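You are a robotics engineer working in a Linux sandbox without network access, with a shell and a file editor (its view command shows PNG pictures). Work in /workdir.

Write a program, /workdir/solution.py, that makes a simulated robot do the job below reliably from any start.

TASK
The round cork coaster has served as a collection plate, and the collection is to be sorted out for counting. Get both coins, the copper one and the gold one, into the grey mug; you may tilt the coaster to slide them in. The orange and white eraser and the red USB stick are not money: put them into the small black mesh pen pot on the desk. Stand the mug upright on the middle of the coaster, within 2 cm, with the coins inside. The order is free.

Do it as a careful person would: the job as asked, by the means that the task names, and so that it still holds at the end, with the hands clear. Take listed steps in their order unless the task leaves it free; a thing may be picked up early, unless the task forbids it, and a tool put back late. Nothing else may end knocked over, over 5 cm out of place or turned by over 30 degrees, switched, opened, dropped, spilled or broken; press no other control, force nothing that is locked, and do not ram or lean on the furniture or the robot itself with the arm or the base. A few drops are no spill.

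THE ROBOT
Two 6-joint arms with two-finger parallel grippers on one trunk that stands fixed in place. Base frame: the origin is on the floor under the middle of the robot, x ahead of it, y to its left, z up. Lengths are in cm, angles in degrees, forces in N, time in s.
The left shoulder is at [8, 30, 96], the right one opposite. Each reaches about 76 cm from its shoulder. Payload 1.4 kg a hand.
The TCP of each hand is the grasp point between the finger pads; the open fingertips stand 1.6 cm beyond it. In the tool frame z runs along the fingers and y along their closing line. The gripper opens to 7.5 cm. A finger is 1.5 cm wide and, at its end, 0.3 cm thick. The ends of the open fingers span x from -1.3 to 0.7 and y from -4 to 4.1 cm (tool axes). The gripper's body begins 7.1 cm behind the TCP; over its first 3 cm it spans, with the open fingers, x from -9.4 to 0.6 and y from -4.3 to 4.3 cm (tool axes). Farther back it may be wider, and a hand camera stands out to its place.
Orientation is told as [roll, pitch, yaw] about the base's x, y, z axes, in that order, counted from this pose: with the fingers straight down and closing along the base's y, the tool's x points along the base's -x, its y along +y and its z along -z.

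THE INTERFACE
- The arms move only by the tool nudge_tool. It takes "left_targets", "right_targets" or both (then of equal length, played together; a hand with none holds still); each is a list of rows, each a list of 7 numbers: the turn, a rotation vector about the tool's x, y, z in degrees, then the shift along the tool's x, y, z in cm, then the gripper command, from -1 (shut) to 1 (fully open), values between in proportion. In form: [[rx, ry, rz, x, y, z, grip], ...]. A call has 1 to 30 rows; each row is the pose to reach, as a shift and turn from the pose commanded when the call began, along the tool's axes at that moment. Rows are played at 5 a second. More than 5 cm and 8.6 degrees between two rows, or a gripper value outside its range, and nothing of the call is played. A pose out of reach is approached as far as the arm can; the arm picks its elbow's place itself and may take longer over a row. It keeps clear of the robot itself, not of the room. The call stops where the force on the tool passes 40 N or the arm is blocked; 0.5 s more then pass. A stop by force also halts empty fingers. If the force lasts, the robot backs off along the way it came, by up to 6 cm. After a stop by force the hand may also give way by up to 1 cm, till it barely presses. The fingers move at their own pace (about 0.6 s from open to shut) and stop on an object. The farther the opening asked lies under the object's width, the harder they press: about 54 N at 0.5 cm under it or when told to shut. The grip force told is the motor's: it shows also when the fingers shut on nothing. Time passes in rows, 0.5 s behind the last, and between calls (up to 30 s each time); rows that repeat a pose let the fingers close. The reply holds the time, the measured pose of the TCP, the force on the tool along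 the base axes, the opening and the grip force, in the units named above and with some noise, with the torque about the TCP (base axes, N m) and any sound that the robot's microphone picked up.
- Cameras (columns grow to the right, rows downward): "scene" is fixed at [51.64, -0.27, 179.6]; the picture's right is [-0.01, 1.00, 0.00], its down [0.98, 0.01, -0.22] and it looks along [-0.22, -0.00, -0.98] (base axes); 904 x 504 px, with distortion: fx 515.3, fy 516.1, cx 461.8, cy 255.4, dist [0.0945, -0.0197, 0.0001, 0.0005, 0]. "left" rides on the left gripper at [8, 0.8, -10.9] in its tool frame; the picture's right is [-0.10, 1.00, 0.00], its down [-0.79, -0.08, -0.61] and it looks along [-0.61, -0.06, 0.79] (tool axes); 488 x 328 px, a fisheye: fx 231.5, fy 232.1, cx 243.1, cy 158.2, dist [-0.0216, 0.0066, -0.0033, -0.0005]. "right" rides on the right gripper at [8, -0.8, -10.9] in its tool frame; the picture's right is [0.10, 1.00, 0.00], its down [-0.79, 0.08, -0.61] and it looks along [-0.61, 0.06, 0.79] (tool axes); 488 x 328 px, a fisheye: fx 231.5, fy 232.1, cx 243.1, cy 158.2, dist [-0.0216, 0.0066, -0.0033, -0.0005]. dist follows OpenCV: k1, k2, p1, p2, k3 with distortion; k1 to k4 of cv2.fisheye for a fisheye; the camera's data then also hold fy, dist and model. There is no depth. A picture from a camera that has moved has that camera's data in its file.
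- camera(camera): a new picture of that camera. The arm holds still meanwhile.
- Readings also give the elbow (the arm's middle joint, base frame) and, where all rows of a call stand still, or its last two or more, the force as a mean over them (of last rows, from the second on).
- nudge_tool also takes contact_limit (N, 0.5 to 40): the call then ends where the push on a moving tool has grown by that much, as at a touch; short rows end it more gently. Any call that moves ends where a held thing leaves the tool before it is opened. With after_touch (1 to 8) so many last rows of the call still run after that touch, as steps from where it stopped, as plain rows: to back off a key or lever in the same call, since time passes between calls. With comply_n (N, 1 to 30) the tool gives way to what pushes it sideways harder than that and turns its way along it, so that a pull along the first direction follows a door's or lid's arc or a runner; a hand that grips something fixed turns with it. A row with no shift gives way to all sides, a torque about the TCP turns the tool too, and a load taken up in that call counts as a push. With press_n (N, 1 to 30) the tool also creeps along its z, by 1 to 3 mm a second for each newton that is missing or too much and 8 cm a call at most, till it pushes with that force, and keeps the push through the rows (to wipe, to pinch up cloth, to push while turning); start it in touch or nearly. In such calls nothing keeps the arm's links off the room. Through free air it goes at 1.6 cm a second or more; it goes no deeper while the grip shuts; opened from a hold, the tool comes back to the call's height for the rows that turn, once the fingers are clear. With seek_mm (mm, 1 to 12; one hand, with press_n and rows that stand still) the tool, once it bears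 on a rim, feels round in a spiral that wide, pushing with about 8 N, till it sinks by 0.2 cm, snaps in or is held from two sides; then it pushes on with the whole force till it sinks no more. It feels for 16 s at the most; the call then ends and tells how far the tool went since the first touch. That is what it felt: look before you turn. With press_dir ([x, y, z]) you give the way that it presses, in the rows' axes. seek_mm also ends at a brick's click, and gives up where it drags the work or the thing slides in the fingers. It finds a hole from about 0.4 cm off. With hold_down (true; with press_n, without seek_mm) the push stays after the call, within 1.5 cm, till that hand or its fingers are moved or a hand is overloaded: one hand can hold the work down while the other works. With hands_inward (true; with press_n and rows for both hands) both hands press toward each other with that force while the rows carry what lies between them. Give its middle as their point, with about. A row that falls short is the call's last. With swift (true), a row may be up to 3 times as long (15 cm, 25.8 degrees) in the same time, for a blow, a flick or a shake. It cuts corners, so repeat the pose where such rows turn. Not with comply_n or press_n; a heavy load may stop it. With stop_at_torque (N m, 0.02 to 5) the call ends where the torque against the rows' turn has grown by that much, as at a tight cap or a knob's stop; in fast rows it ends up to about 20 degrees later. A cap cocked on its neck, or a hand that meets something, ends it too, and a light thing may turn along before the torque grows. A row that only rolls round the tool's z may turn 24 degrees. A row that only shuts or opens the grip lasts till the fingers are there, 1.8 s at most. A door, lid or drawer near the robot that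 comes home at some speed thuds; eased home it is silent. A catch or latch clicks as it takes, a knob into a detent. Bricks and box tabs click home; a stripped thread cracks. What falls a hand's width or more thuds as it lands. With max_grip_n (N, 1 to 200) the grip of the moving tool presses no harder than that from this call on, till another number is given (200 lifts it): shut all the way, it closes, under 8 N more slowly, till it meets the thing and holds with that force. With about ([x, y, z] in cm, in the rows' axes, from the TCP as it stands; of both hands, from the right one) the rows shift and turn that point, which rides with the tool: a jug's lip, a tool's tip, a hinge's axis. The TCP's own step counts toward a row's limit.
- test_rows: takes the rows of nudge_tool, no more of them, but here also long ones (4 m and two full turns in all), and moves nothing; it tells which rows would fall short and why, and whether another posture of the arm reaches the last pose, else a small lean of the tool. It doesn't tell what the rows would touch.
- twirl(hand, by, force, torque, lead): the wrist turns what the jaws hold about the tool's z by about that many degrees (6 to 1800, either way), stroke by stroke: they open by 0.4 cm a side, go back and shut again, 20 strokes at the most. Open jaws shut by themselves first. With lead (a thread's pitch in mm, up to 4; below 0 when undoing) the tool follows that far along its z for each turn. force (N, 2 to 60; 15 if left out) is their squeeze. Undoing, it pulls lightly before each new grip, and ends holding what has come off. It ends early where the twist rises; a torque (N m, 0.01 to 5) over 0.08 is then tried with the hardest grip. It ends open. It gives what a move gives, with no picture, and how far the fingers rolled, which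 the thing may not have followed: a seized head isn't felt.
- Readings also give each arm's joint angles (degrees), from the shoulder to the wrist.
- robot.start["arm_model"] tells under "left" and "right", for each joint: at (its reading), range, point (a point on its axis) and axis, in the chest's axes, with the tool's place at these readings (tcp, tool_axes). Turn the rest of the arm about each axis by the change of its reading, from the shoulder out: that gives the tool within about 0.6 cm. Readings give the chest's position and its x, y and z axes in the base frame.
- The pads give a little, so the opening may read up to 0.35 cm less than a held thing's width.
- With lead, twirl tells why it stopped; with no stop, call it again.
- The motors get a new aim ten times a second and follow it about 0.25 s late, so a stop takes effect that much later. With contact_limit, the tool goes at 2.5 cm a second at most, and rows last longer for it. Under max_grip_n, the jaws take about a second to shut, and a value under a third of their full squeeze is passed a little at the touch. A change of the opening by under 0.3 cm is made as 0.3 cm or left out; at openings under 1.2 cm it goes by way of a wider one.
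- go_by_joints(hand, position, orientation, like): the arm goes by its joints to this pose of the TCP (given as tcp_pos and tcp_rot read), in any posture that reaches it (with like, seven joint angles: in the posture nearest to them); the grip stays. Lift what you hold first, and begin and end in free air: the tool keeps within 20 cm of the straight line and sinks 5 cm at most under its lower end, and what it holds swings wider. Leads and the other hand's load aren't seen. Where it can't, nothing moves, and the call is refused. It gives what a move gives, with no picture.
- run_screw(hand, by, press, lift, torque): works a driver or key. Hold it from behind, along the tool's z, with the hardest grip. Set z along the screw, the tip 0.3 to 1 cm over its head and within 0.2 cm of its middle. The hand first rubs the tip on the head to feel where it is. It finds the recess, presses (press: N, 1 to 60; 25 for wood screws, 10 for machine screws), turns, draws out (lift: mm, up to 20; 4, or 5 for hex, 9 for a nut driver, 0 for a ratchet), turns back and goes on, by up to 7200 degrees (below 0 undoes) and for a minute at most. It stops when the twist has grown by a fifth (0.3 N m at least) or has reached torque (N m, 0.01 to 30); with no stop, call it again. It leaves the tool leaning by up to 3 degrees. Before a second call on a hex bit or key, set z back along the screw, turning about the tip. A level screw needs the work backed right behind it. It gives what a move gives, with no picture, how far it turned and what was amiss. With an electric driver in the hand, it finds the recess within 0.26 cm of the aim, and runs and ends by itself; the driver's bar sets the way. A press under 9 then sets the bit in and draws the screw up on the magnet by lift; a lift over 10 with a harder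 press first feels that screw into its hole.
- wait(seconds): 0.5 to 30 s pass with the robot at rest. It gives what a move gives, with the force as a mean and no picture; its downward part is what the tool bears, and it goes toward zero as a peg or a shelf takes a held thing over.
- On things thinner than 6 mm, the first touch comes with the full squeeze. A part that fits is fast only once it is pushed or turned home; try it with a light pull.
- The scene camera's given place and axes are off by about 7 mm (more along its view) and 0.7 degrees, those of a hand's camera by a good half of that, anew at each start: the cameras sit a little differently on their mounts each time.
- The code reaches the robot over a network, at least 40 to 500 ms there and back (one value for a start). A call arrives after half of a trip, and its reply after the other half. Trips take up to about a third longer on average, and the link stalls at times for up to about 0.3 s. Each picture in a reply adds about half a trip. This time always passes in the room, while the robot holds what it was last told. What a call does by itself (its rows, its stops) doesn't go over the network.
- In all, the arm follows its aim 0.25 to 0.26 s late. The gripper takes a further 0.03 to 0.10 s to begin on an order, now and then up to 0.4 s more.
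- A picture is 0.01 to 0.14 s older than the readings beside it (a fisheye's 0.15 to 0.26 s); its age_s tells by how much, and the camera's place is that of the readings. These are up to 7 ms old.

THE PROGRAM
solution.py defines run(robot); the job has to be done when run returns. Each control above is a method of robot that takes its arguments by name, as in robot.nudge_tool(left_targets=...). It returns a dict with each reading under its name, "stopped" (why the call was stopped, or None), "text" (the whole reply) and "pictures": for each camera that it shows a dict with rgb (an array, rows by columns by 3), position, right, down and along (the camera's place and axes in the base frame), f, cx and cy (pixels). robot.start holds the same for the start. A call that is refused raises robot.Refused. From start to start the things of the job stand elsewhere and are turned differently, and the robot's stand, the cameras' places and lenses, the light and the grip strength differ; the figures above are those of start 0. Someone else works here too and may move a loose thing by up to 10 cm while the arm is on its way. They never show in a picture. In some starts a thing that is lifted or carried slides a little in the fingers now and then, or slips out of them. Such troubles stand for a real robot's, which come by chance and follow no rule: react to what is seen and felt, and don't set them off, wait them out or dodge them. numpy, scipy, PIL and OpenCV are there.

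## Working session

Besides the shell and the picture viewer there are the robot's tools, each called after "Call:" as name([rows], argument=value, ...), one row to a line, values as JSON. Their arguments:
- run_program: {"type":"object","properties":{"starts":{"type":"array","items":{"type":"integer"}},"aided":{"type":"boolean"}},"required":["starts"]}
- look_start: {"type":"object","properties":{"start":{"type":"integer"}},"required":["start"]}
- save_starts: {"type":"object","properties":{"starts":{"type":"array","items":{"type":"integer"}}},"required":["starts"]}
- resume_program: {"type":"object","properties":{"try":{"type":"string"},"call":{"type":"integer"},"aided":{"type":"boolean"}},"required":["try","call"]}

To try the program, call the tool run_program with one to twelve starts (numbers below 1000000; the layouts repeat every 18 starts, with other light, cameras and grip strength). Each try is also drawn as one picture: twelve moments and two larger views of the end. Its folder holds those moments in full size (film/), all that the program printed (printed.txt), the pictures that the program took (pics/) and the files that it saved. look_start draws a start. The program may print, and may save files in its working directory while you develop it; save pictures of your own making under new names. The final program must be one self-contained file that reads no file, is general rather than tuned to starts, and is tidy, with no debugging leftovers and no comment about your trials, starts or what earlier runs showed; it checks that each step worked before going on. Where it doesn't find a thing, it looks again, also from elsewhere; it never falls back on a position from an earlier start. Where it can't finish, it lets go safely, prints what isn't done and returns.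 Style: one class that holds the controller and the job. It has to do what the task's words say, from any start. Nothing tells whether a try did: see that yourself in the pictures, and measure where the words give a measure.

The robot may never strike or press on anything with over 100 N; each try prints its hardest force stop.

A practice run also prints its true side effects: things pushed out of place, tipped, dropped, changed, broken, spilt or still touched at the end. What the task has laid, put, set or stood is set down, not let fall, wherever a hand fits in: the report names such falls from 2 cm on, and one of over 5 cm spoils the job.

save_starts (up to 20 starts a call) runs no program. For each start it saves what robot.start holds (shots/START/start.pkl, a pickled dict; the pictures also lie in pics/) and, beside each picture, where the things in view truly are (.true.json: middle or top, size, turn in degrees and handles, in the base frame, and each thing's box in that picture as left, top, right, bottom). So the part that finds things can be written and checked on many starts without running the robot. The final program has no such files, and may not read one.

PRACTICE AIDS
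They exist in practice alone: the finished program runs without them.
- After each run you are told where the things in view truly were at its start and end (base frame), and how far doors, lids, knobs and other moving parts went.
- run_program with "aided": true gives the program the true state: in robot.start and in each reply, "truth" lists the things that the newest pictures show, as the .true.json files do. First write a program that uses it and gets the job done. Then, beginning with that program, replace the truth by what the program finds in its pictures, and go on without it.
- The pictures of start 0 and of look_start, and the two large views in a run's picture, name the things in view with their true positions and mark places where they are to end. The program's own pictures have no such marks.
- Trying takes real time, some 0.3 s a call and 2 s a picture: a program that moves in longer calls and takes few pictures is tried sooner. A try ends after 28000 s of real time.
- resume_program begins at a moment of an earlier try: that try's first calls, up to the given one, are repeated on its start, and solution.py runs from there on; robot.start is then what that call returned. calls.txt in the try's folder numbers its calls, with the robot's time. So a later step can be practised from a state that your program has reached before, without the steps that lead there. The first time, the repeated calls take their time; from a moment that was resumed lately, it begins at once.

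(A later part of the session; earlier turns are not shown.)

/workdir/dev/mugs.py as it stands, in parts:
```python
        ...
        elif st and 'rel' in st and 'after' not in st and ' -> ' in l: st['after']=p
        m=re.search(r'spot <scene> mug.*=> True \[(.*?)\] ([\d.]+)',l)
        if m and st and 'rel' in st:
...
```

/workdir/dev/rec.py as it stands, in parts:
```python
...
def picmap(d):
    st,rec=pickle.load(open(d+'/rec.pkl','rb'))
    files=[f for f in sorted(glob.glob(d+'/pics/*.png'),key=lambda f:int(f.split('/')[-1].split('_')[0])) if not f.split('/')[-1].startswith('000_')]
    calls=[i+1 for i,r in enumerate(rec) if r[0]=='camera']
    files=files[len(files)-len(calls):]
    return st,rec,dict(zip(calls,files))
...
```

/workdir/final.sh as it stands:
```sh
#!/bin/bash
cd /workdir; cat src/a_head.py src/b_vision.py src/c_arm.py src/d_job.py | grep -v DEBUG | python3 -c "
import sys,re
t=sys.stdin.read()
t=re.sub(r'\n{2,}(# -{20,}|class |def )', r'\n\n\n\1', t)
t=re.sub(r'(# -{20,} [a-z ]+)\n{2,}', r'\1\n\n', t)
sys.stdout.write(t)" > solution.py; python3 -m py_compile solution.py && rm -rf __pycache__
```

Call:
run_program(starts=[108,109,110,111,112,113,114,115,116,122])

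```text
start 108: the program ran to its end; ended at 263 s after 219 calls; force stops 0; side effects: none; picture: runs/032_start108/film.png
truly, at the start (base frame, cm): coin middle [26.4, 18.8, 75.7], turned 102.0 degrees; mug middle [39.4, -7.4, 79.7], turned -45.0 degrees; coin middle [25.5, 22.7, 75.7], turned 102.0 degrees; eraser middle [58.2, -8.7, 75.6], turned -150.0 degrees; pen pot middle [58.1, -23.3, 79.9], turned -119.0 degrees; red usb stick middle [45.9, -15.6, 75.4], turned 143.0 degrees; coaster top [25.5, 20.6, 75.6], turned 102.0 degrees; buckle watch strap middle [39.2, 27.7, 75.2], turned to 0.9 degrees (shut -20.0, open 75.0); smart watch middle [43.1, 24.0, 75.5], turned 47.0 degrees; blue phone middle [29.5, 37.3, 75.4], turned 56.0 degrees; long watch strap middle [47.9, 19.6, 75.2], turned to 0.8 degrees (shut -20.0, open 75.0); pen middle [44.8, 16.5, 75.5], turned -43.0 degrees; phone charging disc middle [56.0, 42.6, 88.1], turned to -0.0 degrees (shut 0.0, open 73.0); coaster middle [25.5, 20.6, 75.3], turned 102.0 degrees; control key middle [57.0, 22.0, 77.6], slid to -0.0 (shut 0.0, open 0.4); shift key middle [59.1, 22.6, 77.6], slid to -0.0 (shut 0.0, open 0.4)
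truly, at the end (base frame, cm): mug middle [26.2, 19.3, 80.3], turned -52.0 degrees; coin middle [25.2, 20.8, 76.6], turned 94.0 degrees; eraser middle [57.9, -23.4, 76.0], turned 30.0 degrees; pen pot middle [58.0, -23.5, 79.9], turned -120.0 degrees; red usb stick middle [57.4, -24.2, 77.0], turned 110.0 degrees; coaster top [25.1, 20.5, 75.6], turned 101.0 degrees; buckle watch strap middle [39.2, 27.7, 75.2], turned to 0.9 degrees (shut -20.0, open 75.0); smart watch middle [43.1, 24.0, 75.5], turned 47.0 degrees; blue phone middle [29.5, 37.3, 75.4], turned 56.0 degrees; long watch strap middle [47.9, 19.6, 75.2], turned to 0.8 degrees (shut -20.0, open 75.0); pen middle [44.8, 16.5, 75.5], turned -43.0 degrees; coaster middle [25.1, 20.5, 75.3], turned 101.0 degrees; control key middle [57.0, 22.0, 77.6], slid to -0.0 (shut 0.0, open 0.4); shift key middle [59.1, 22.6, 77.6], slid to -0.0 (shut 0.0, open 0.4); caps lock key middle [60.1, 24.2, 77.7], slid to -0.0 (shut 0.0, open 0.4); system key middle [58.6, 20.2, 77.6], slid to -0.0 (shut 0.0, open 0.4)
truly, parts that move: buckle watch strap turns from -20 (shut) to 75 (open) degrees: 0.9 at the start, 0.9 to 0.9 on the way, 0.9 at the end; long watch strap turns from -20 (shut) to 75 (open) degrees: 0.8 at the start, 0.8 to 0.8 on the way, 0.8 at the end; phone charging disc turns from 0 (shut) to 73 (open) degrees: -0 at the start, -0 to -0 on the way, -0 at the end; control key slides from 0 (shut) to 4 (open) mm: -0 at the start, -0 to -0 on the way, -0 at the end; shift key slides from 0 (shut) to 4 (open) mm: -0 at the start, -0 to -0 on the way, -0 at the end; system key slides from 0 (shut) to 4 (open) mm: -0 at the start, -0 to -0 on the way, -0 at the end; earbud case lid turns from 0 (shut) to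 105 (open) degrees: -0 at the start, -0 to -0 on the way, -0 at the end; alt key slides from 0 (shut) to 4 (open) mm: -0 at the start, -0 to -0 on the way, -0 at the end
The job is done.
calls 219, clock 263, cpu 14

start 109: the program ran to its end; ended at 260 s after 217 calls; force stops 0; side effects: none; picture: runs/032_start109/film.png
truly, at the start (base frame, cm): coin middle [25.3, 18.2, 75.7], turned 50.0 degrees; mug middle [43.9, 0.5, 79.7], turned -45.0 degrees; coin middle [27.8, 21.3, 75.7], turned 50.0 degrees; eraser middle [58.2, 2.1, 75.6], turned -128.0 degrees; pen pot middle [60.2, -22.7, 79.9], turned -22.0 degrees; red usb stick middle [49.4, -12.0, 75.4], turned 143.0 degrees; coaster top [26.2, 20.1, 75.6], turned 50.0 degrees; buckle watch strap middle [42.8, 31.2, 75.2], turned to 0.9 degrees (shut -20.0, open 75.0); smart watch middle [46.7, 27.6, 75.5], turned 47.0 degrees; blue phone middle [33.0, 40.8, 75.4], turned 56.0 degrees; pen middle [48.3, 20.0, 75.5], turned -43.0 degrees; long watch strap middle [51.4, 23.2, 75.2], turned to 0.8 degrees (shut -20.0, open 75.0); coaster middle [26.2, 20.1, 75.3], turned 50.0 degrees; control key middle [60.5, 25.5, 77.6], slid to -0.0 (shut 0.0, open 0.4); phone charging disc middle [59.5, 46.1, 88.1], turned to -0.0 degrees (shut 0.0, open 73.0); shift key middle [62.6, 26.1, 77.6], slid to -0.0 (shut 0.0, open 0.4)
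truly, at the end (base frame, cm): coin middle [25.5, 21.1, 76.6], turned 25.0 degrees; mug middle [26.5, 19.3, 80.3], turned -69.0 degrees; coin middle [25.9, 21.2, 76.4], turned 18.0 degrees; eraser middle [59.6, -22.0, 76.5], turned 79.0 degrees; pen pot middle [60.3, -22.4, 79.9], turned -23.0 degrees; red usb stick middle [62.4, -23.8, 77.5], turned 25.0 degrees; coaster top [26.2, 20.1, 75.6], turned 51.0 degrees; buckle watch strap middle [42.8, 31.2, 75.2], turned to 0.9 degrees (shut -20.0, open 75.0); smart watch middle [46.7, 27.6, 75.5], turned 47.0 degrees; blue phone middle [33.0, 40.8, 75.4], turned 56.0 degrees; pen middle [48.3, 20.0, 75.5], turned -43.0 degrees; long watch strap middle [51.4, 23.2, 75.2], turned to 0.8 degrees (shut -20.0, open 75.0); coaster middle [26.2, 20.1, 75.3], turned 51.0 degrees; control key middle [60.5, 25.5, 77.6], slid to -0.0 (shut 0.0, open 0.4); phone charging disc middle [59.5, 46.1, 88.1], turned to -0.0 degrees (shut 0.0, open 73.0); shift key middle [62.6, 26.1, 77.6], slid to -0.0 (shut 0.0, open 0.4)
truly, parts that move: buckle watch strap turns from -20 (shut) to 75 (open) degrees: 0.9 at the start, 0.9 to 0.9 on the way, 0.9 at the end; long watch strap turns from -20 (shut) to 75 (open) degrees: 0.8 at the start, 0.8 to 0.8 on the way, 0.8 at the end; control key slides from 0 (shut) to 4 (open) mm: -0 at the start, -0 to -0 on the way, -0 at the end; phone charging disc turns from 0 (shut) to 73 (open) degrees: -0 at the start, -0 to -0 on the way, -0 at the end; shift key slides from 0 (shut) to 4 (open) mm: -0 at the start, -0 to -0 on the way, -0 at the end; earbud case lid turns from 0 (shut) to 105 (open) degrees: -0 at the start, -0 to -0 on the way, -0 at the end; system key slides from 0 (shut) to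 4 (open) mm: -0 at the start, -0 to -0 on the way, -0 at the end; alt key slides from 0 (shut) to 4 (open) mm: -0 at the start, -0 to -0 on the way, -0 at the end
The job is done.
calls 217, clock 260, cpu 14

start 110: the program ran to its end; ended at 279 s after 221 calls; force stops 0; side effects: none; picture: runs/032_start110/film.png
truly, at the start (base frame, cm): coin middle [46.4, 21.2, 75.7], turned 32.0 degrees; mug middle [45.7, 1.8, 79.7], turned -90.0 degrees; coin middle [49.8, 23.3, 75.7], turned 32.0 degrees; eraser middle [58.6, -4.2, 75.6], turned 167.0 degrees; pen pot middle [50.1, -20.5, 79.9], turned 143.0 degrees; red usb stick middle [46.5, -8.5, 75.4], turned 98.0 degrees; coaster top [47.8, 22.7, 75.6], turned 32.0 degrees; coaster middle [47.8, 22.7, 75.3], turned 32.0 degrees; socket block switch middle [47.8, -55.0, 79.1], turned to 7.0 degrees (shut -7.0, open 7.0); pen middle [68.3, 15.0, 75.5], turned -88.0 degrees; paint brush middle [71.7, -21.5, 75.8], turned -99.0 degrees; mouse dock plug middle [63.4, -55.0, 80.5], turned -90.0 degrees; buckle watch strap middle [72.3, 26.8, 75.2], turned to 0.9 degrees (shut -20.0, open 75.0); smart watch middle [72.5, 21.5, 75.5], turned 2.0 degrees; mouse dock lead middle [70.3, -45.7, 76.3]; blue phone middle [72.2, 40.5, 75.4], turned 11.0 degrees
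truly, at the end (base frame, cm): mug middle [47.9, 21.4, 80.3], turned -98.0 degrees; coin middle [48.2, 23.5, 76.6], turned 66.0 degrees; eraser middle [50.6, -21.0, 76.0], turned 28.0 degrees; pen pot middle [50.4, -20.4, 79.9], turned 143.0 degrees; red usb stick middle [49.8, -21.3, 77.0], turned -62.0 degrees; coaster top [48.1, 22.6, 75.6], turned 32.0 degrees; coaster middle [48.1, 22.6, 75.3], turned 32.0 degrees; socket block switch middle [47.8, -55.0, 79.1], turned to 7.0 degrees (shut -7.0, open 7.0); pen middle [68.3, 15.0, 75.5], turned -88.0 degrees; paint brush middle [71.7, -21.5, 75.8], turned -99.0 degrees; buckle watch strap middle [72.3, 26.8, 75.2], turned to 0.9 degrees (shut -20.0, open 75.0); mouse dock plug middle [63.4, -55.0, 80.5], turned -90.0 degrees; smart watch middle [72.5, 21.5, 75.5], turned 2.0 degrees; mouse dock lead middle [70.3, -45.7, 76.3]; blue phone middle [72.2, 40.5, 75.4], turned 11.0 degrees; long watch strap middle [72.7, 15.0, 75.2], turned to 0.8 degrees (shut -20.0, open 75.0)
truly, parts that move: socket block switch turns from -7 (shut) to 7 (open) degrees: 7 at the start, 7 to 7 on the way, 7 at the end; buckle watch strap turns from -20 (shut) to 75 (open) degrees: 0.9 at the start, 0.9 to 0.9 on the way, 0.9 at the end; earbud case lid turns from 0 (shut) to 105 (open) degrees: -0 at the start, -0 to -0 on the way, -0 at the end; long watch strap turns from -20 (shut) to 75 (open) degrees: 0.8 at the start, 0.8 to 0.8 on the way, 0.8 at the end; space bar slides from 0 (shut) to 4 (open) mm: -0 at the start, -0 to -0 on the way, -0 at the end; second alt key slides from 0 (shut) to 4 (open) mm: -0 at the start, -0 to -0 on the way, -0 at the end; function key slides from 0 (shut) to 4 (open) mm: -0 at the start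, -0 to -0 on the way, -0 at the end; menu key slides from 0 (shut) to 4 (open) mm: -0 at the start, -0 to -0 on the way, -0 at the end
The job is done.
calls 221, clock 278, cpu 14

start 111: the program ran to its end; ended at 353 s after 244 calls; force stops 0; side effects: none; picture: runs/032_start111/film.png
truly, at the start (base frame, cm): coin middle [25.4, 3.6, 75.7], turned -144.0 degrees; mug middle [41.2, -4.3, 79.7], turned -45.0 degrees; coin middle [22.1, 1.2, 75.7], turned -144.0 degrees; eraser middle [50.6, -7.1, 75.6], turned -142.0 degrees; pen pot middle [61.9, -24.1, 79.9], turned 95.0 degrees; red usb stick middle [45.9, -22.6, 75.4], turned 143.0 degrees; coaster top [24.0, 2.0, 75.6], turned -144.0 degrees; buckle watch strap middle [39.2, 20.6, 75.2], turned to 0.9 degrees (shut -20.0, open 75.0); blue phone middle [29.5, 30.2, 75.4], turned 56.0 degrees; phone charging disc middle [56.0, 35.5, 88.1], turned to -0.0 degrees (shut 0.0, open 73.0); smart watch middle [43.1, 17.0, 75.5], turned 47.0 degrees; charging stand middle [58.9, 34.6, 81.7], turned -34.0 degrees; long watch strap middle [47.9, 12.5, 75.2], turned to 0.8 degrees (shut -20.0, open 75.0); pen middle [44.8, 9.4, 75.5], turned -43.0 degrees; control key middle [57.0, 14.9, 77.6], slid to -0.0 (shut 0.0, open 0.4); caps lock key middle [60.1, 17.2, 77.7], slid to -0.0 (shut 0.0, open 0.4)
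truly, at the end (base frame, cm): coin middle [22.8, 1.1, 76.4], turned 58.0 degrees; mug middle [25.0, 1.4, 80.3], turned -48.0 degrees; coin middle [24.0, 2.7, 76.5], turned -151.0 degrees; eraser middle [61.8, -24.3, 76.0], turned 34.0 degrees; pen pot middle [61.8, -24.2, 79.9], turned 94.0 degrees; red usb stick middle [63.1, -23.8, 77.0], turned 147.0 degrees; coaster top [24.0, 2.1, 75.6], turned -144.0 degrees; buckle watch strap middle [39.2, 20.6, 75.2], turned to 0.9 degrees (shut -20.0, open 75.0); blue phone middle [29.5, 30.2, 75.4], turned 56.0 degrees; phone charging disc middle [56.0, 35.5, 88.1], turned to -0.0 degrees (shut 0.0, open 73.0); smart watch middle [43.1, 17.0, 75.5], turned 47.0 degrees; charging stand middle [58.9, 34.6, 81.7], turned -34.0 degrees; long watch strap middle [47.9, 12.5, 75.2], turned to 0.8 degrees (shut -20.0, open 75.0); pen middle [44.8, 9.4, 75.5], turned -43.0 degrees; control key middle [57.0, 14.9, 77.6], slid to -0.0 (shut 0.0, open 0.4); caps lock key middle [60.1, 17.2, 77.7], slid to -0.0 (shut 0.0, open 0.4)
truly, parts that move: buckle watch strap turns from -20 (shut) to 75 (open) degrees: 0.9 at the start, 0.9 to 0.9 on the way, 0.9 at the end; phone charging disc turns from 0 (shut) to 73 (open) degrees: -0 at the start, -0 to -0 on the way, -0 at the end; long watch strap turns from -20 (shut) to 75 (open) degrees: 0.8 at the start, 0.8 to 0.8 on the way, 0.8 at the end; control key slides from 0 (shut) to 4 (open) mm: -0 at the start, -0 to -0 on the way, -0 at the end; caps lock key slides from 0 (shut) to 4 (open) mm: -0 at the start, -0 to -0 on the way, -0 at the end; earbud case lid turns from 0 (shut) to 105 (open) degrees: -0 at the start, -0 to -0 on the way, -0 at the end; space bar slides from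 0 (shut) to 4 (open) mm: -0 at the start, -0 to -0 on the way, -0 at the end; second control key slides from 0 (shut) to 4 (open) mm: -0 at the start, -0 to -0 on the way, -0 at the end
Setback: the right hand doesn't see the pen pot.
The job is done.
calls 244, clock 352, cpu 15

start 112: the program ran to its end; ended at 288 s after 245 calls; force stops 0; side effects: none; picture: runs/032_start112/film.png
truly, at the start (base frame, cm): coin middle [29.8, 14.5, 75.7], turned 7.0 degrees; mug middle [44.8, 3.6, 79.7], turned -45.0 degrees; coin middle [33.7, 15.0, 75.7], turned 7.0 degrees; eraser middle [60.2, -0.8, 75.6], turned -25.0 degrees; pen pot middle [56.5, -11.7, 79.9], turned -111.0 degrees; red usb stick middle [45.9, -8.5, 75.4], turned 143.0 degrees; coaster top [31.7, 15.3, 75.6], turned 7.0 degrees; smart watch middle [43.1, 31.1, 75.5], turned 47.0 degrees; buckle watch strap middle [39.2, 34.8, 75.2], turned to 0.9 degrees (shut -20.0, open 75.0); pen middle [44.8, 23.5, 75.5], turned -43.0 degrees; long watch strap middle [47.9, 26.7, 75.2], turned to 0.8 degrees (shut -20.0, open 75.0); control key middle [57.0, 29.1, 77.6], slid to -0.0 (shut 0.0, open 0.4); coaster middle [31.7, 15.3, 75.3], turned 7.0 degrees; system key middle [58.6, 27.3, 77.6], slid to -0.0 (shut 0.0, open 0.4); blue phone middle [29.5, 44.3, 75.4], turned 56.0 degrees; shift key middle [59.1, 29.7, 77.6], slid to -0.0 (shut 0.0, open 0.4)
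truly, at the end (base frame, cm): coin middle [29.8, 15.3, 76.6], turned -158.0 degrees; mug middle [32.4, 13.9, 80.3], turned -49.0 degrees; coin middle [30.8, 15.5, 76.4], turned -1.0 degrees; eraser middle [57.5, -13.4, 78.5], turned 105.0 degrees; pen pot middle [56.5, -11.9, 79.9], turned -110.0 degrees; red usb stick middle [57.7, -11.1, 76.3], turned 138.0 degrees; coaster top [31.4, 14.8, 75.6], turned 5.0 degrees; smart watch middle [43.1, 31.1, 75.5], turned 47.0 degrees; buckle watch strap middle [39.2, 34.8, 75.2], turned to 0.9 degrees (shut -20.0, open 75.0); pen middle [44.8, 23.5, 75.5], turned -43.0 degrees; long watch strap middle [47.9, 26.7, 75.2], turned to 0.8 degrees (shut -20.0, open 75.0); control key middle [57.0, 29.1, 77.6], slid to -0.0 (shut 0.0, open 0.4); coaster middle [31.4, 14.8, 75.3], turned 5.0 degrees; system key middle [58.6, 27.3, 77.6], slid to -0.0 (shut 0.0, open 0.4); shift key middle [59.1, 29.7, 77.6], slid to -0.0 (shut 0.0, open 0.4); blue phone middle [29.5, 44.3, 75.4], turned 56.0 degrees
truly, parts that move: buckle watch strap turns from -20 (shut) to 75 (open) degrees: 0.9 at the start, 0.9 to 0.9 on the way, 0.9 at the end; long watch strap turns from -20 (shut) to 75 (open) degrees: 0.8 at the start, 0.8 to 0.8 on the way, 0.8 at the end; control key slides from 0 (shut) to 4 (open) mm: -0 at the start, -0 to -0 on the way, -0 at the end; system key slides from 0 (shut) to 4 (open) mm: -0 at the start, -0 to -0 on the way, -0 at the end; shift key slides from 0 (shut) to 4 (open) mm: -0 at the start, -0 to -0 on the way, -0 at the end; earbud case lid turns from 0 (shut) to 105 (open) degrees: -0 at the start, -0 to -0 on the way, -0 at the end; alt key slides from 0 (shut) to 4 (open) mm: -0 at the start, -0 to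 -0 on the way, -0 at the end; space bar slides from 0 (shut) to 4 (open) mm: -0 at the start, -0 to -0 on the way, -0 at the end
The job is done.
calls 245, clock 288, cpu 16

start 113: the program ran to its end; ended at 268 s after 221 calls; force stops 0; side effects: none; picture: runs/032_start113/film.png
truly, at the start (base frame, cm): coin middle [28.9, 11.7, 75.7], turned -148.0 degrees; mug middle [39.1, -5.7, 79.7], turned -45.0 degrees; coin middle [25.5, 9.5, 75.7], turned -148.0 degrees; eraser middle [54.0, -1.1, 75.6], turned 173.0 degrees; pen pot middle [60.8, -20.1, 79.9], turned -69.0 degrees; red usb stick middle [45.9, -15.6, 75.4], turned 143.0 degrees; coaster top [27.4, 10.2, 75.6], turned -148.0 degrees; buckle watch strap middle [39.2, 27.7, 75.2], turned to 0.9 degrees (shut -20.0, open 75.0); smart watch middle [43.1, 24.0, 75.5], turned 47.0 degrees; blue phone middle [29.5, 37.3, 75.4], turned 56.0 degrees; long watch strap middle [47.9, 19.6, 75.2], turned to 0.8 degrees (shut -20.0, open 75.0); pen middle [44.8, 16.5, 75.5], turned -43.0 degrees; control key middle [57.0, 22.0, 77.6], slid to -0.0 (shut 0.0, open 0.4); shift key middle [59.1, 22.6, 77.6], slid to -0.0 (shut 0.0, open 0.4); caps lock key middle [60.1, 24.2, 77.7], slid to -0.0 (shut 0.0, open 0.4); system key middle [58.6, 20.2, 77.6], slid to -0.0 (shut 0.0, open 0.4)
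truly, at the end (base frame, cm): coin middle [26.5, 10.4, 76.4], turned -152.0 degrees; mug middle [28.0, 8.8, 80.3], turned -47.0 degrees; coin middle [26.2, 11.7, 76.6], turned -134.0 degrees; eraser middle [60.6, -20.9, 76.0], turned 12.0 degrees; pen pot middle [60.5, -20.2, 79.9], turned -70.0 degrees; red usb stick middle [60.2, -18.5, 75.8], turned -103.0 degrees; coaster top [27.1, 9.7, 75.6], turned -148.0 degrees; buckle watch strap middle [39.2, 27.7, 75.2], turned to 0.9 degrees (shut -20.0, open 75.0); smart watch middle [43.1, 24.0, 75.5], turned 47.0 degrees; blue phone middle [29.5, 37.3, 75.4], turned 56.0 degrees; long watch strap middle [47.9, 19.6, 75.2], turned to 0.8 degrees (shut -20.0, open 75.0); pen middle [44.8, 16.5, 75.5], turned -43.0 degrees; phone charging disc middle [56.0, 42.6, 88.1], turned to -0.0 degrees (shut 0.0, open 73.0); control key middle [57.0, 22.0, 77.6], slid to -0.0 (shut 0.0, open 0.4); shift key middle [59.1, 22.6, 77.6], slid to -0.0 (shut 0.0, open 0.4); caps lock key middle [60.1, 24.2, 77.7], slid to -0.0 (shut 0.0, open 0.4)
truly, parts that move: buckle watch strap turns from -20 (shut) to 75 (open) degrees: 0.9 at the start, 0.9 to 0.9 on the way, 0.9 at the end; long watch strap turns from -20 (shut) to 75 (open) degrees: 0.8 at the start, 0.8 to 0.8 on the way, 0.8 at the end; control key slides from 0 (shut) to 4 (open) mm: -0 at the start, -0 to -0 on the way, -0 at the end; shift key slides from 0 (shut) to 4 (open) mm: -0 at the start, -0 to -0 on the way, -0 at the end; caps lock key slides from 0 (shut) to 4 (open) mm: -0 at the start, -0 to -0 on the way, -0 at the end; system key slides from 0 (shut) to 4 (open) mm: -0 at the start, -0 to -0 on the way, -0 at the end; phone charging disc turns from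 0 (shut) to 73 (open) degrees: -0 at the start, -0 to -0 on the way, -0 at the end; earbud case lid turns from 0 (shut) to 105 (open) degrees: -0 at the start, -0 to -0 on the way, -0 at the end
The job is done.
calls 221, clock 267, cpu 13

start 114: the program ran to its end; ended at 366 s after 255 calls; force stops 0; side effects: none; picture: runs/032_start114/film.png
truly, at the start (base frame, cm): coin middle [23.1, 23.1, 75.7], turned -22.0 degrees; mug middle [39.0, -2.5, 79.7], turned -45.0 degrees; coin middle [26.8, 21.6, 75.7], turned -22.0 degrees; eraser middle [56.6, -7.7, 75.6], turned 60.0 degrees; pen pot middle [59.8, -20.0, 79.9], turned -61.0 degrees; red usb stick middle [45.9, -15.6, 75.4], turned 143.0 degrees; coaster top [25.2, 22.8, 75.6], turned -22.0 degrees; buckle watch strap middle [39.2, 27.7, 75.2], turned to 0.9 degrees (shut -20.0, open 75.0); smart watch middle [43.1, 24.0, 75.5], turned 47.0 degrees; blue phone middle [29.5, 37.3, 75.4], turned 56.0 degrees; long watch strap middle [47.9, 19.6, 75.2], turned to 0.8 degrees (shut -20.0, open 75.0); pen middle [44.8, 16.5, 75.5], turned -43.0 degrees; phone charging disc middle [56.0, 42.6, 88.1], turned to -0.0 degrees (shut 0.0, open 73.0); coaster middle [25.2, 22.8, 75.3], turned -22.0 degrees; control key middle [57.0, 22.0, 77.6], slid to -0.0 (shut 0.0, open 0.4); shift key middle [59.1, 22.6, 77.6], slid to -0.0 (shut 0.0, open 0.4)
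truly, at the end (base frame, cm): coin middle [25.4, 23.0, 76.6], turned -42.0 degrees; mug middle [25.5, 21.8, 80.3], turned -73.0 degrees; coin middle [24.7, 24.4, 76.4], turned 76.0 degrees; eraser middle [59.2, -20.5, 76.0], turned -64.0 degrees; pen pot middle [59.8, -20.1, 79.9], turned -61.0 degrees; red usb stick middle [61.8, -18.0, 77.5], turned -130.0 degrees; coaster top [25.1, 22.8, 75.6], turned -22.0 degrees; buckle watch strap middle [39.2, 27.7, 75.2], turned to 0.9 degrees (shut -20.0, open 75.0); smart watch middle [43.1, 24.0, 75.5], turned 47.0 degrees; blue phone middle [29.5, 37.3, 75.4], turned 56.0 degrees; long watch strap middle [47.9, 19.6, 75.2], turned to 0.8 degrees (shut -20.0, open 75.0); pen middle [44.8, 16.5, 75.5], turned -43.0 degrees; coaster middle [25.1, 22.8, 75.3], turned -22.0 degrees; control key middle [57.0, 22.0, 77.6], slid to -0.0 (shut 0.0, open 0.4); shift key middle [59.1, 22.6, 77.6], slid to -0.0 (shut 0.0, open 0.4); caps lock key middle [60.1, 24.2, 77.7], slid to -0.0 (shut 0.0, open 0.4)
truly, parts that move: buckle watch strap turns from -20 (shut) to 75 (open) degrees: 0.9 at the start, 0.9 to 0.9 on the way, 0.9 at the end; long watch strap turns from -20 (shut) to 75 (open) degrees: 0.8 at the start, 0.8 to 0.8 on the way, 0.8 at the end; phone charging disc turns from 0 (shut) to 73 (open) degrees: -0 at the start, -0 to -0 on the way, -0 at the end; control key slides from 0 (shut) to 4 (open) mm: -0 at the start, -0 to -0 on the way, -0 at the end; shift key slides from 0 (shut) to 4 (open) mm: -0 at the start, -0 to -0 on the way, -0 at the end; system key slides from 0 (shut) to 4 (open) mm: -0 at the start, -0 to -0 on the way, -0 at the end; earbud case lid turns from 0 (shut) to 105 (open) degrees: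 -0 at the start, -0 to -0 on the way, -0 at the end; alt key slides from 0 (shut) to 4 (open) mm: -0 at the start, -0 to -0 on the way, -0 at the end
Setback: the right arm has no way to take the eraser.
The job is done.
calls 255, clock 365, cpu 24

start 115: the program ran to its end; ended at 265 s after 227 calls; force stops 0; side effects: none; picture: runs/032_start115/film.png
truly, at the start (base frame, cm): coin middle [25.1, -3.5, 75.7], turned 21.0 degrees; mug middle [38.7, 3.0, 79.7], turned -45.0 degrees; coin middle [28.8, -2.1, 75.7], turned 21.0 degrees; eraser middle [58.2, -12.2, 75.6], turned -2.0 degrees; pen pot middle [59.3, -28.9, 79.9], turned -12.0 degrees; red usb stick middle [45.9, -22.6, 75.4], turned 143.0 degrees; coaster top [26.8, -2.3, 75.6], turned 21.0 degrees; buckle watch strap middle [39.2, 20.6, 75.2], turned to 0.9 degrees (shut -20.0, open 75.0); blue phone middle [29.5, 30.2, 75.4], turned 56.0 degrees; phone charging disc middle [56.0, 35.5, 88.1], turned to -0.0 degrees (shut 0.0, open 73.0); smart watch middle [43.1, 17.0, 75.5], turned 47.0 degrees; charging stand middle [58.9, 34.6, 81.7], turned -34.0 degrees; long watch strap middle [47.9, 12.5, 75.2], turned to 0.8 degrees (shut -20.0, open 75.0); pen middle [44.8, 9.4, 75.5], turned -43.0 degrees; control key middle [57.0, 14.9, 77.6], slid to -0.0 (shut 0.0, open 0.4); caps lock key middle [60.1, 17.2, 77.7], slid to -0.0 (shut 0.0, open 0.4)
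truly, at the end (base frame, cm): coin middle [27.6, -2.1, 76.6], turned -9.0 degrees; mug middle [28.0, -3.6, 80.3], turned -72.0 degrees; eraser middle [60.0, -28.5, 76.0], turned 148.0 degrees; pen pot middle [59.8, -28.7, 79.9], turned -12.0 degrees; red usb stick middle [58.6, -30.0, 76.3], turned -122.0 degrees; coaster top [27.4, -2.6, 75.6], turned 22.0 degrees; buckle watch strap middle [39.2, 20.6, 75.2], turned to 0.9 degrees (shut -20.0, open 75.0); blue phone middle [29.5, 30.2, 75.4], turned 56.0 degrees; phone charging disc middle [56.0, 35.5, 88.1], turned to -0.0 degrees (shut 0.0, open 73.0); smart watch middle [43.1, 17.0, 75.5], turned 47.0 degrees; charging stand middle [58.9, 34.6, 81.7], turned -34.0 degrees; long watch strap middle [47.9, 12.5, 75.2], turned to 0.8 degrees (shut -20.0, open 75.0); pen middle [44.8, 9.4, 75.5], turned -43.0 degrees; control key middle [57.0, 14.9, 77.6], slid to -0.0 (shut 0.0, open 0.4); caps lock key middle [60.1, 17.2, 77.7], slid to -0.0 (shut 0.0, open 0.4); shift key middle [59.1, 15.5, 77.6], slid to -0.0 (shut 0.0, open 0.4)
truly, parts that move: buckle watch strap turns from -20 (shut) to 75 (open) degrees: 0.9 at the start, 0.9 to 0.9 on the way, 0.9 at the end; phone charging disc turns from 0 (shut) to 73 (open) degrees: -0 at the start, -0 to -0 on the way, -0 at the end; long watch strap turns from -20 (shut) to 75 (open) degrees: 0.8 at the start, 0.8 to 0.8 on the way, 0.8 at the end; control key slides from 0 (shut) to 4 (open) mm: -0 at the start, -0 to -0 on the way, -0 at the end; caps lock key slides from 0 (shut) to 4 (open) mm: -0 at the start, -0 to -0 on the way, -0 at the end; escape key slides from 0 (shut) to 4 (open) mm: -0 at the start, -0 to -0 on the way, -0 at the end; earbud case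 lid turns from 0 (shut) to 105 (open) degrees: -0 at the start, -0 to -0 on the way, -0 at the end; system key slides from 0 (shut) to 4 (open) mm: -0 at the start, -0 to -0 on the way, -0 at the end
The job is done.
calls 227, clock 265, cpu 14

start 116: the program ran to its end; ended at 272 s after 215 calls; force stops 0; side effects: none; picture: runs/032_start116/film.png
truly, at the start (base frame, cm): coin middle [33.9, 0.1, 75.7], turned 8.0 degrees; mug middle [46.5, -8.5, 79.7], turned -45.0 degrees; coin middle [37.8, 0.6, 75.7], turned 8.0 degrees; eraser middle [60.7, -7.1, 75.6], turned 46.0 degrees; pen pot middle [61.9, -30.1, 79.9], turned -97.0 degrees; red usb stick middle [49.4, -19.1, 75.4], turned 143.0 degrees; coaster top [35.8, 0.8, 75.6], turned 8.0 degrees; buckle watch strap middle [42.8, 24.1, 75.2], turned to 0.9 degrees (shut -20.0, open 75.0); blue phone middle [33.0, 33.7, 75.4], turned 56.0 degrees; smart watch middle [46.7, 20.5, 75.5], turned 47.0 degrees; phone charging disc middle [59.5, 39.0, 88.1], turned to -0.0 degrees (shut 0.0, open 73.0); long watch strap middle [51.4, 16.1, 75.2], turned to 0.8 degrees (shut -20.0, open 75.0); pen middle [48.3, 12.9, 75.5], turned -43.0 degrees; control key middle [60.5, 18.5, 77.6], slid to -0.0 (shut 0.0, open 0.4); charging stand middle [62.4, 38.2, 81.7], turned -34.0 degrees; shift key middle [62.6, 19.1, 77.6], slid to -0.0 (shut 0.0, open 0.4)
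truly, at the end (base frame, cm): coin middle [36.3, 1.1, 76.4], turned 1.0 degrees; mug middle [37.1, -0.5, 80.3], turned -55.0 degrees; coin middle [35.4, -0.1, 76.6], turned -91.0 degrees; eraser middle [62.6, -30.2, 76.0], turned -147.0 degrees; pen pot middle [62.3, -30.1, 79.9], turned -98.0 degrees; red usb stick middle [63.5, -29.6, 77.0], turned -178.0 degrees; coaster top [36.5, 0.4, 75.6], turned 8.0 degrees; buckle watch strap middle [42.8, 24.1, 75.2], turned to 0.9 degrees (shut -20.0, open 75.0); blue phone middle [33.0, 33.7, 75.4], turned 56.0 degrees; smart watch middle [46.7, 20.5, 75.5], turned 47.0 degrees; phone charging disc middle [59.5, 39.0, 88.1], turned to -0.0 degrees (shut 0.0, open 73.0); long watch strap middle [51.4, 16.1, 75.2], turned to 0.8 degrees (shut -20.0, open 75.0); pen middle [48.3, 12.9, 75.5], turned -43.0 degrees; control key middle [60.5, 18.5, 77.6], slid to -0.0 (shut 0.0, open 0.4); charging stand middle [62.4, 38.2, 81.7], turned -34.0 degrees; shift key middle [62.6, 19.1, 77.6], slid to -0.0 (shut 0.0, open 0.4)
truly, parts that move: buckle watch strap turns from -20 (shut) to 75 (open) degrees: 0.9 at the start, 0.9 to 0.9 on the way, 0.9 at the end; phone charging disc turns from 0 (shut) to 73 (open) degrees: -0 at the start, -0 to -0 on the way, -0 at the end; long watch strap turns from -20 (shut) to 75 (open) degrees: 0.8 at the start, 0.8 to 0.8 on the way, 0.8 at the end; control key slides from 0 (shut) to 4 (open) mm: -0 at the start, -0 to -0 on the way, -0 at the end; shift key slides from 0 (shut) to 4 (open) mm: -0 at the start, -0 to -0 on the way, -0 at the end; earbud case lid turns from 0 (shut) to 105 (open) degrees: -0 at the start, -0 to -0 on the way, -0 at the end; space bar slides from 0 (shut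) to 4 (open) mm: -0 at the start, -0 to -0 on the way, -0 at the end; second alt key slides from 0 (shut) to 4 (open) mm: -0 at the start, -0 to -0 on the way, -0 at the end
The job is done.
calls 215, clock 271, cpu 13

start 122: the program ran to its end; ended at 511 s after 294 calls; force stops 0; side effects: none; picture: runs/032_start122/film.png
truly, at the start (base frame, cm): coin middle [23.5, 12.1, 75.7], turned -155.0 degrees; mug middle [40.4, -3.5, 79.7], turned -45.0 degrees; coin middle [19.8, 10.4, 75.7], turned -155.0 degrees; eraser middle [54.8, 1.9, 75.6], turned -55.0 degrees; pen pot middle [63.2, -25.6, 79.9], turned 110.0 degrees; red usb stick middle [49.4, -19.1, 75.4], turned 143.0 degrees; coaster top [21.8, 10.8, 75.6], turned -155.0 degrees; buckle watch strap middle [42.8, 24.1, 75.2], turned to 0.9 degrees (shut -20.0, open 75.0); blue phone middle [33.0, 33.7, 75.4], turned 56.0 degrees; smart watch middle [46.7, 20.5, 75.5], turned 47.0 degrees; phone charging disc middle [59.5, 39.0, 88.1], turned to -0.0 degrees (shut 0.0, open 73.0); long watch strap middle [51.4, 16.1, 75.2], turned to 0.8 degrees (shut -20.0, open 75.0); pen middle [48.3, 12.9, 75.5], turned -43.0 degrees; control key middle [60.5, 18.5, 77.6], slid to -0.0 (shut 0.0, open 0.4); charging stand middle [62.4, 38.2, 81.7], turned -34.0 degrees; shift key middle [62.6, 19.1, 77.6], slid to -0.0 (shut 0.0, open 0.4)
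truly, at the end (base frame, cm): mug middle [25.5, 10.6, 80.3], turned -44.0 degrees; coin middle [24.2, 12.3, 76.6], turned 179.0 degrees; eraser middle [63.5, -25.0, 76.5], turned 143.0 degrees; pen pot middle [63.2, -25.6, 79.9], turned 110.0 degrees; red usb stick middle [64.5, -24.2, 77.4], turned -127.0 degrees; buckle watch strap middle [42.8, 24.1, 75.2], turned to 0.9 degrees (shut -20.0, open 75.0); blue phone middle [33.0, 33.7, 75.4], turned 56.0 degrees; smart watch middle [46.7, 20.5, 75.5], turned 47.0 degrees; phone charging disc middle [59.5, 39.0, 88.1], turned to -0.0 degrees (shut 0.0, open 73.0); long watch strap middle [51.4, 16.1, 75.2], turned to 0.8 degrees (shut -20.0, open 75.0); pen middle [48.3, 12.9, 75.5], turned -43.0 degrees; control key middle [60.5, 18.5, 77.6], slid to -0.0 (shut 0.0, open 0.4); charging stand middle [62.4, 38.2, 81.7], turned -34.0 degrees; shift key middle [62.6, 19.1, 77.6], slid to -0.0 (shut 0.0, open 0.4); caps lock key middle [63.7, 20.7, 77.7], slid to -0.0 (shut 0.0, open 0.4); coaster middle [23.7, 11.4, 75.3], turned -155.0 degrees
truly, parts that move: buckle watch strap turns from -20 (shut) to 75 (open) degrees: 0.9 at the start, 0.9 to 0.9 on the way, 0.9 at the end; phone charging disc turns from 0 (shut) to 73 (open) degrees: -0 at the start, -0 to -0 on the way, -0 at the end; long watch strap turns from -20 (shut) to 75 (open) degrees: 0.8 at the start, 0.8 to 0.8 on the way, 0.8 at the end; control key slides from 0 (shut) to 4 (open) mm: -0 at the start, -0 to -0 on the way, -0 at the end; shift key slides from 0 (shut) to 4 (open) mm: -0 at the start, -0 to -0 on the way, -0 at the end; earbud case lid turns from 0 (shut) to 105 (open) degrees: -0 at the start, -0 to -0 on the way, -0 at the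 end; system key slides from 0 (shut) to 4 (open) mm: -0 at the start, -0 to -0 on the way, -0 at the end; alt key slides from 0 (shut) to 4 (open) mm: -0 at the start, -0 to -0 on the way, -0 at the end
The job is done.
calls 294, clock 509, cpu 21
```

```bash
cd /workdir; for s in 111 114; do echo == $s; grep -n -B9 -A12 '!!!' runs/032_start$s/log.txt | grep -v '\. [lr] [0-9]*r' | cut -c1-175; done; ls runs/032_start110 runs/032_start110/film; cat sheet
```

```text
== 111
399-[222   324]    reach_into right pen pot 0.90
400-[222   324]     home_in right f f reach into the pen pot
401-[222   324]      workable {position=[60.6,-24.5,87.0] depth=0.40 hand=right cost=1.25 tool=y50/l35/r0} reach into the pen pot =>   
402-[222   324]      travel right [60.6,-24.5,90.0] y50/l35/r0 within=0.90
406-[227   332]      spot <right> pen pot => False  [(pen pot, 0.34)]
407-[228   332]      notice_moves {'mug', 'pen pot'} => ()  [(mug, 0.92), (pen pot, 0.52)]
408:[228   332]      !!! RuntimeError("the right hand doesn't see the pen pot") 
409-[228   332]    reach_into right pen pot 0.90
410-[228   332]     home_in right f f reach into the pen pot
411-[228   332]      workable {position=[61.0,-24.7,87.0] depth=0.40 hand=right cost=1.50 tool=y20/l35/r0} reach into the pen pot =>   
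412-[228   332]      travel right [61.0,-24.7,90.0] y20/l35/r0 within=0.90
415-[232   338]      spot <right> pen pot => True [60.4,-25.2,84.8]  sh[-1.4,-1.1,0.6] [(pen pot, 0.51), (share, 0.32, [0.6, -0.4, 0.5])]
416-[233   338]      notice_moves {'mug'} => ()  [(mug, 0.91)]
417-[233   338]      check_load <right>
418-[233   338]       => None  [(1.69, [43.5, -24.6]), (1.88, [43.5, -24.7])]
419-[233   338]      workable {position=[61.0,-24.7,87.0] depth=0.40 hand=right cost=1.24 tool=y20/l35/r0} reach into the pen pot =>   
== 114
259-[144   189]     spot <right> eraser => True [60.8,-12.7,75.6] 79.00 sh[-0.2,-1.6,-0.4] [(0.99, [60.8, -12.7])]
260-[145   189]     notice_moves {'mug', 'pen pot'} => ()  [(mug, 0.92), (pen pot, 0.3)]
261:[145   189]      !!! RuntimeError('the right arm has no way to take the eraser') 
262-[145   189]  put_back 
263-[145   189]  stow eraser
264-[145   189]   survey pen pot
265-[145   189]    park left
266-[145   189]    park right
267-[145   189]     travel right [39.7,-31.7,88.0] y-0/l1/r-0 within=1.00
271-[149   198]   spot <scene> eraser None => True [60.7,-12.8,75.6] 77.00 [(0.44, [60.7, -12.8])]
272-[149   198]   best_hand f stow the eraser => right  
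273-[149   198]   home_in right f f look at the eraser above=0
runs/032_start110:
calls.txt
film
film.png
log.txt
pics
printed.txt
rec.pkl
solution.py

runs/032_start110/film:
00_0s.png
01_22s.png
02_36s.png
03_69s.png
04_88s.png
05_117s.png
06_134s.png
07_179s.png
08_197s.png
09_235s.png
10_267s.png
11_279s.png
#!/usr/bin/env python3
"""sheet RUN n n n ... : hand/scene pictures of those calls -> dev/v.png"""
import sys; sys.path.insert(0,'/workdir/dev')
from rec import *
ims=[]
for a in sys.argv[1:]:
    if a.startswith('0') : d=rundir(a); F=picmap(d)[2]; continue
    f=F[int(a)]; im=cv2.imread(f)
    if 'scene' in f: im=im[176:504,208:696].copy()
    cv2.putText(im,d.split('start')[-1]+':'+a,(5,15),0,.5,(0,255,255)); ims.append(im)
n=min(3,len(ims))
while len(ims)%n: ims.append(ims[0]*0)
cv2.imwrite('/workdir/dev/v.png',np.vstack([np.hstack(ims[i:i+n]) for i in range(0,len(ims),n)]))
```

View /workdir/runs/032_start110/film.png

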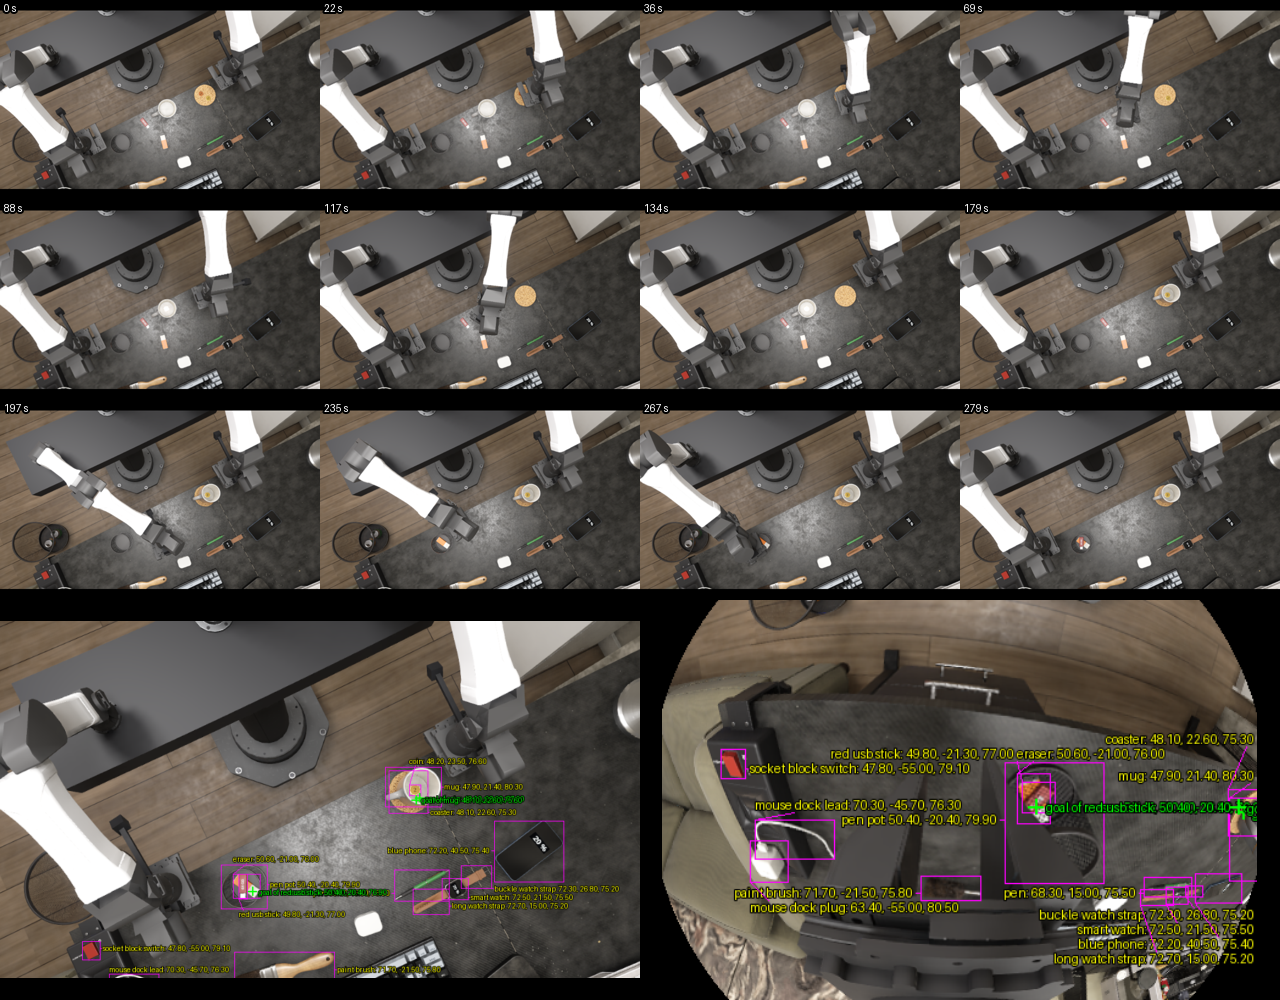

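```bash
cd /workdir; cat dev/rec.py | head -30; cat > dev/mugzoom.py <<'EOF'
import sys,glob,json,re,cv2,numpy as np
sys.path.insert(0,'/workdir/dev')
from rec import *
rows=[]
for run in sys.argv[1:]:
    d='/workdir/runs/'+run; F=picmap(d)[2]
    log=open(d+'/log.txt').read().splitlines()
    # scene pictures after each of the first two releases
    rel=[int(l[1:4]) for l in log if ' release ' in l][:2]
    mug=[json.loads(re.search(r'True (\[.*?\])',l.split('=>')[1])[1]) for l in log if 'spot <scene> mug' in l and '=> True' in l][0]
    ims=[]
    for n in rel:
        k=min(k for k in F if k>n and 'scene' in F[k]); im=cv2.imread(F[k]); c=json.load(open(F[k][:-4]+'.json'))
        p=np.array([mug[0],mug[1],80.])-c['position']; z=p@c['along']
        u,v=int(c['cx']+c['f']*(p@c['right'])/z),int(c['cy']+c['f']*(p@c['down'])/z)
        z=cv2.resize(im[v-28:v+28,u-28:u+28],None,fx=4,fy=4,interpolation=cv2.INTER_CUBIC); cv2.putText(z,run[9:]+':'+str(k),(3,12),0,.45,(0,255,255)); ims.append(z)
    rows.append(np.vstack(ims))
cv2.imwrite('/workdir/dev/v.png',np.hstack(rows))
EOF
python3 dev/mugzoom.py 030_start92 031_start118 032_start108 032_start110 032_start115 032_start122
```

```text
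import glob,pickle,cv2,numpy as np
def rundir(a): return sorted(glob.glob(f'/workdir/runs/{a}*'))[0]
def picmap(d):
    st,rec=pickle.load(open(d+'/rec.pkl','rb'))
    files=[f for f in sorted(glob.glob(d+'/pics/*.png'),key=lambda f:int(f.split('/')[-1].split('_')[0])) if not f.split('/')[-1].startswith('000_')]
    calls=[i+1 for i,r in enumerate(rec) if r[0]=='camera']
    files=files[len(files)-len(calls):]
    return st,rec,dict(zip(calls,files))
class Replay:
    Refused=ValueError
    def __init__(s,a):
        s.start,s.rec,s.files=picmap(rundir(a)); s.n=0
    def reply(s,n):
        k,kw,r=s.rec[n-1]
        if k=='camera':
            c=kw['camera']; r=dict(r,pictures={c:dict(r['pictures'][c],rgb=cv2.imread(s.files[n])[...,::-1].copy())})
        return r
    def __getattr__(s,k):
        def call(**kw):
            s.n+=1
            if s.n>len(s.rec) or s.rec[s.n-1][0]!=k: raise StopIteration(f'replay diverged at {s.n}')
            return s.reply(s.n)
        return call
```

View /workdir/dev/v.png

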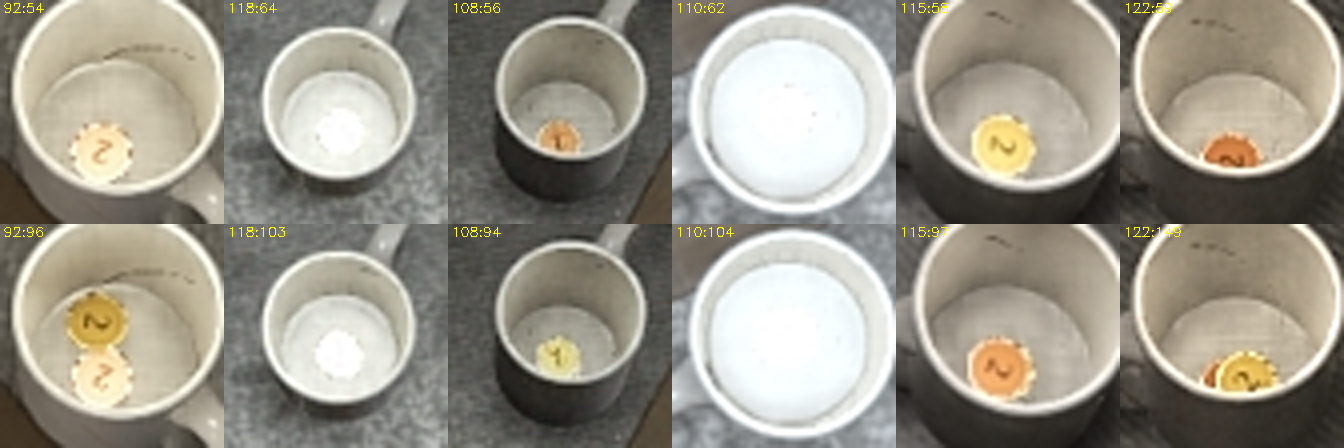

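```bash
cd /workdir; ./final.sh; python3 - <<'EOF'
import ast,re,collections
src=open('/workdir/solution.py').read(); t=ast.parse(src)
words=collections.Counter(re.findall(r'[A-Za-z_]\w*',src))
defs=[n.name for n in ast.walk(t) if isinstance(n,(ast.FunctionDef,ast.ClassDef))]
consts=[x.id for n in t.body if isinstance(n,ast.Assign) for g in n.targets for x in ast.walk(g) if isinstance(x,ast.Name)]
print('unused:',[d for d in defs+consts if words[d]<2])
attrs_set={n.attr for n in ast.walk(t) if isinstance(n,ast.Attribute) and isinstance(n.ctx,ast.Store)}
attrs_get={n.attr for n in ast.walk(t) if isinstance(n,ast.Attribute) and isinstance(n.ctx,ast.Load)}
print('attrs never read:',attrs_set-attrs_get)
for f in ast.walk(t):
    if isinstance(f,ast.FunctionDef):
        st={n.id for n in ast.walk(f) if isinstance(n,ast.Name) and isinstance(n.ctx,ast.Store)}|{a.arg for a in f.args.args}
        ld={n.id for n in ast.walk(f) if isinstance(n,ast.Name) and isinstance(n.ctx,ast.Load)}
        if st-ld-{'_','self'}: print(f.name,st-ld-{'_','self'})
print('classes',[n.name for n in ast.walk(t) if isinstance(n,ast.ClassDef)],'max line',max(map(len,src.splitlines())),'lines',len(src.splitlines()))
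print([l.strip()[:90] for l in src.splitlines() if re.search(r'DEBUG|DEV|truth|trial|pickle|imwrite|open\(|start \d|earlier run',l)])
EOF
grep -n '  # ' solution.py | grep -v -- '-----' | cut -c1-160; tail -22 solution.py; md5sum solution.py
```

```text
unused: ['__init__']
attrs never read: set()
classes ['Sorter'] max line 120 lines 1599
[]
21:MUG_OUTLINE_SHIFT = 1.9  # the handle draws the middle of the mug's outline this far off its axis
23:BARS = {  # whole length, length of the coloured part, width, height, hue of the coloured part
28:LEAST_SCORES = {  # the match that a round thing needs at its last place, near it, and anywhere else
45:MUG_LIFT = 2.0  # clears the coaster and flat clutter, and leaves a slipping mug little room to swing
46:LANDING_DRIFT = 0.3  # the soft wrist springs ahead as the mug's weight comes off it
48:NEAR = 12  # a thing is first looked for within this distance of where it was last seen
293:        return 0.7 * (outer - inner), points  # from near by, the rim shows as a bright line
298:    if view["model"] == "fisheye":  # a leaning hand may see the rim alone
349:            doubt += 0.3 * (apart(pose[0], centre) > 3 and (blob & fringe).any())  # it may be part of something else
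371:        if bar["sleeve"]:  # its colour runs down the sides, but not down the ends
476:    limits[1, 0], limits[2, 0], limits[3, 1] = -12, 20, 68  # elbow not far back, arm not straight, wrist not folded
1025:            lean = 7 * unit(heading(centre - self.places["coaster"]) + 90)  # half on the coaster, it leans away
1092:                missing |= pair  # how the mug stands on the coaster is judged within one view
1135:        if apart(seen, expected) > 3:  # the scene camera tells how much of that is the hand's own offset
1501:            if plan["lean"] < 30:  # with more lean the camera is too low to judge distances
    def park_both(self):
        for hand in HANDS:
            self.park(hand)
        return True

    def run(self):
        """Does the parts of the job. A second round takes up what is left and checks the mug once more."""
        parts = {"getting both coins into the mug": self.move_coin,
                 "standing the mug on the middle of the coaster": self.place_mug,
                 "putting the eraser into the pen pot": lambda: self.stow("eraser"),
                 "putting the USB stick into the pen pot": lambda: self.stow("USB stick")}
        self.persist(self.prepare, 2)
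        undone = [part for part, step in parts.items() if not self.persist(step)]
        undone = [part for part, step in parts.items()
                  if (part in undone or step == self.place_mug) and not self.persist(step)]
        if not self.persist(self.park_both, 3):
            undone.append("taking the hands back to their places")
        print("Not done: " + "; ".join(undone) + "." if undone else "The job is done.")


def run(robot):
    Sorter(robot).run()
7998ec4e27b3035f71073492ec6fa57f  solution.py
```

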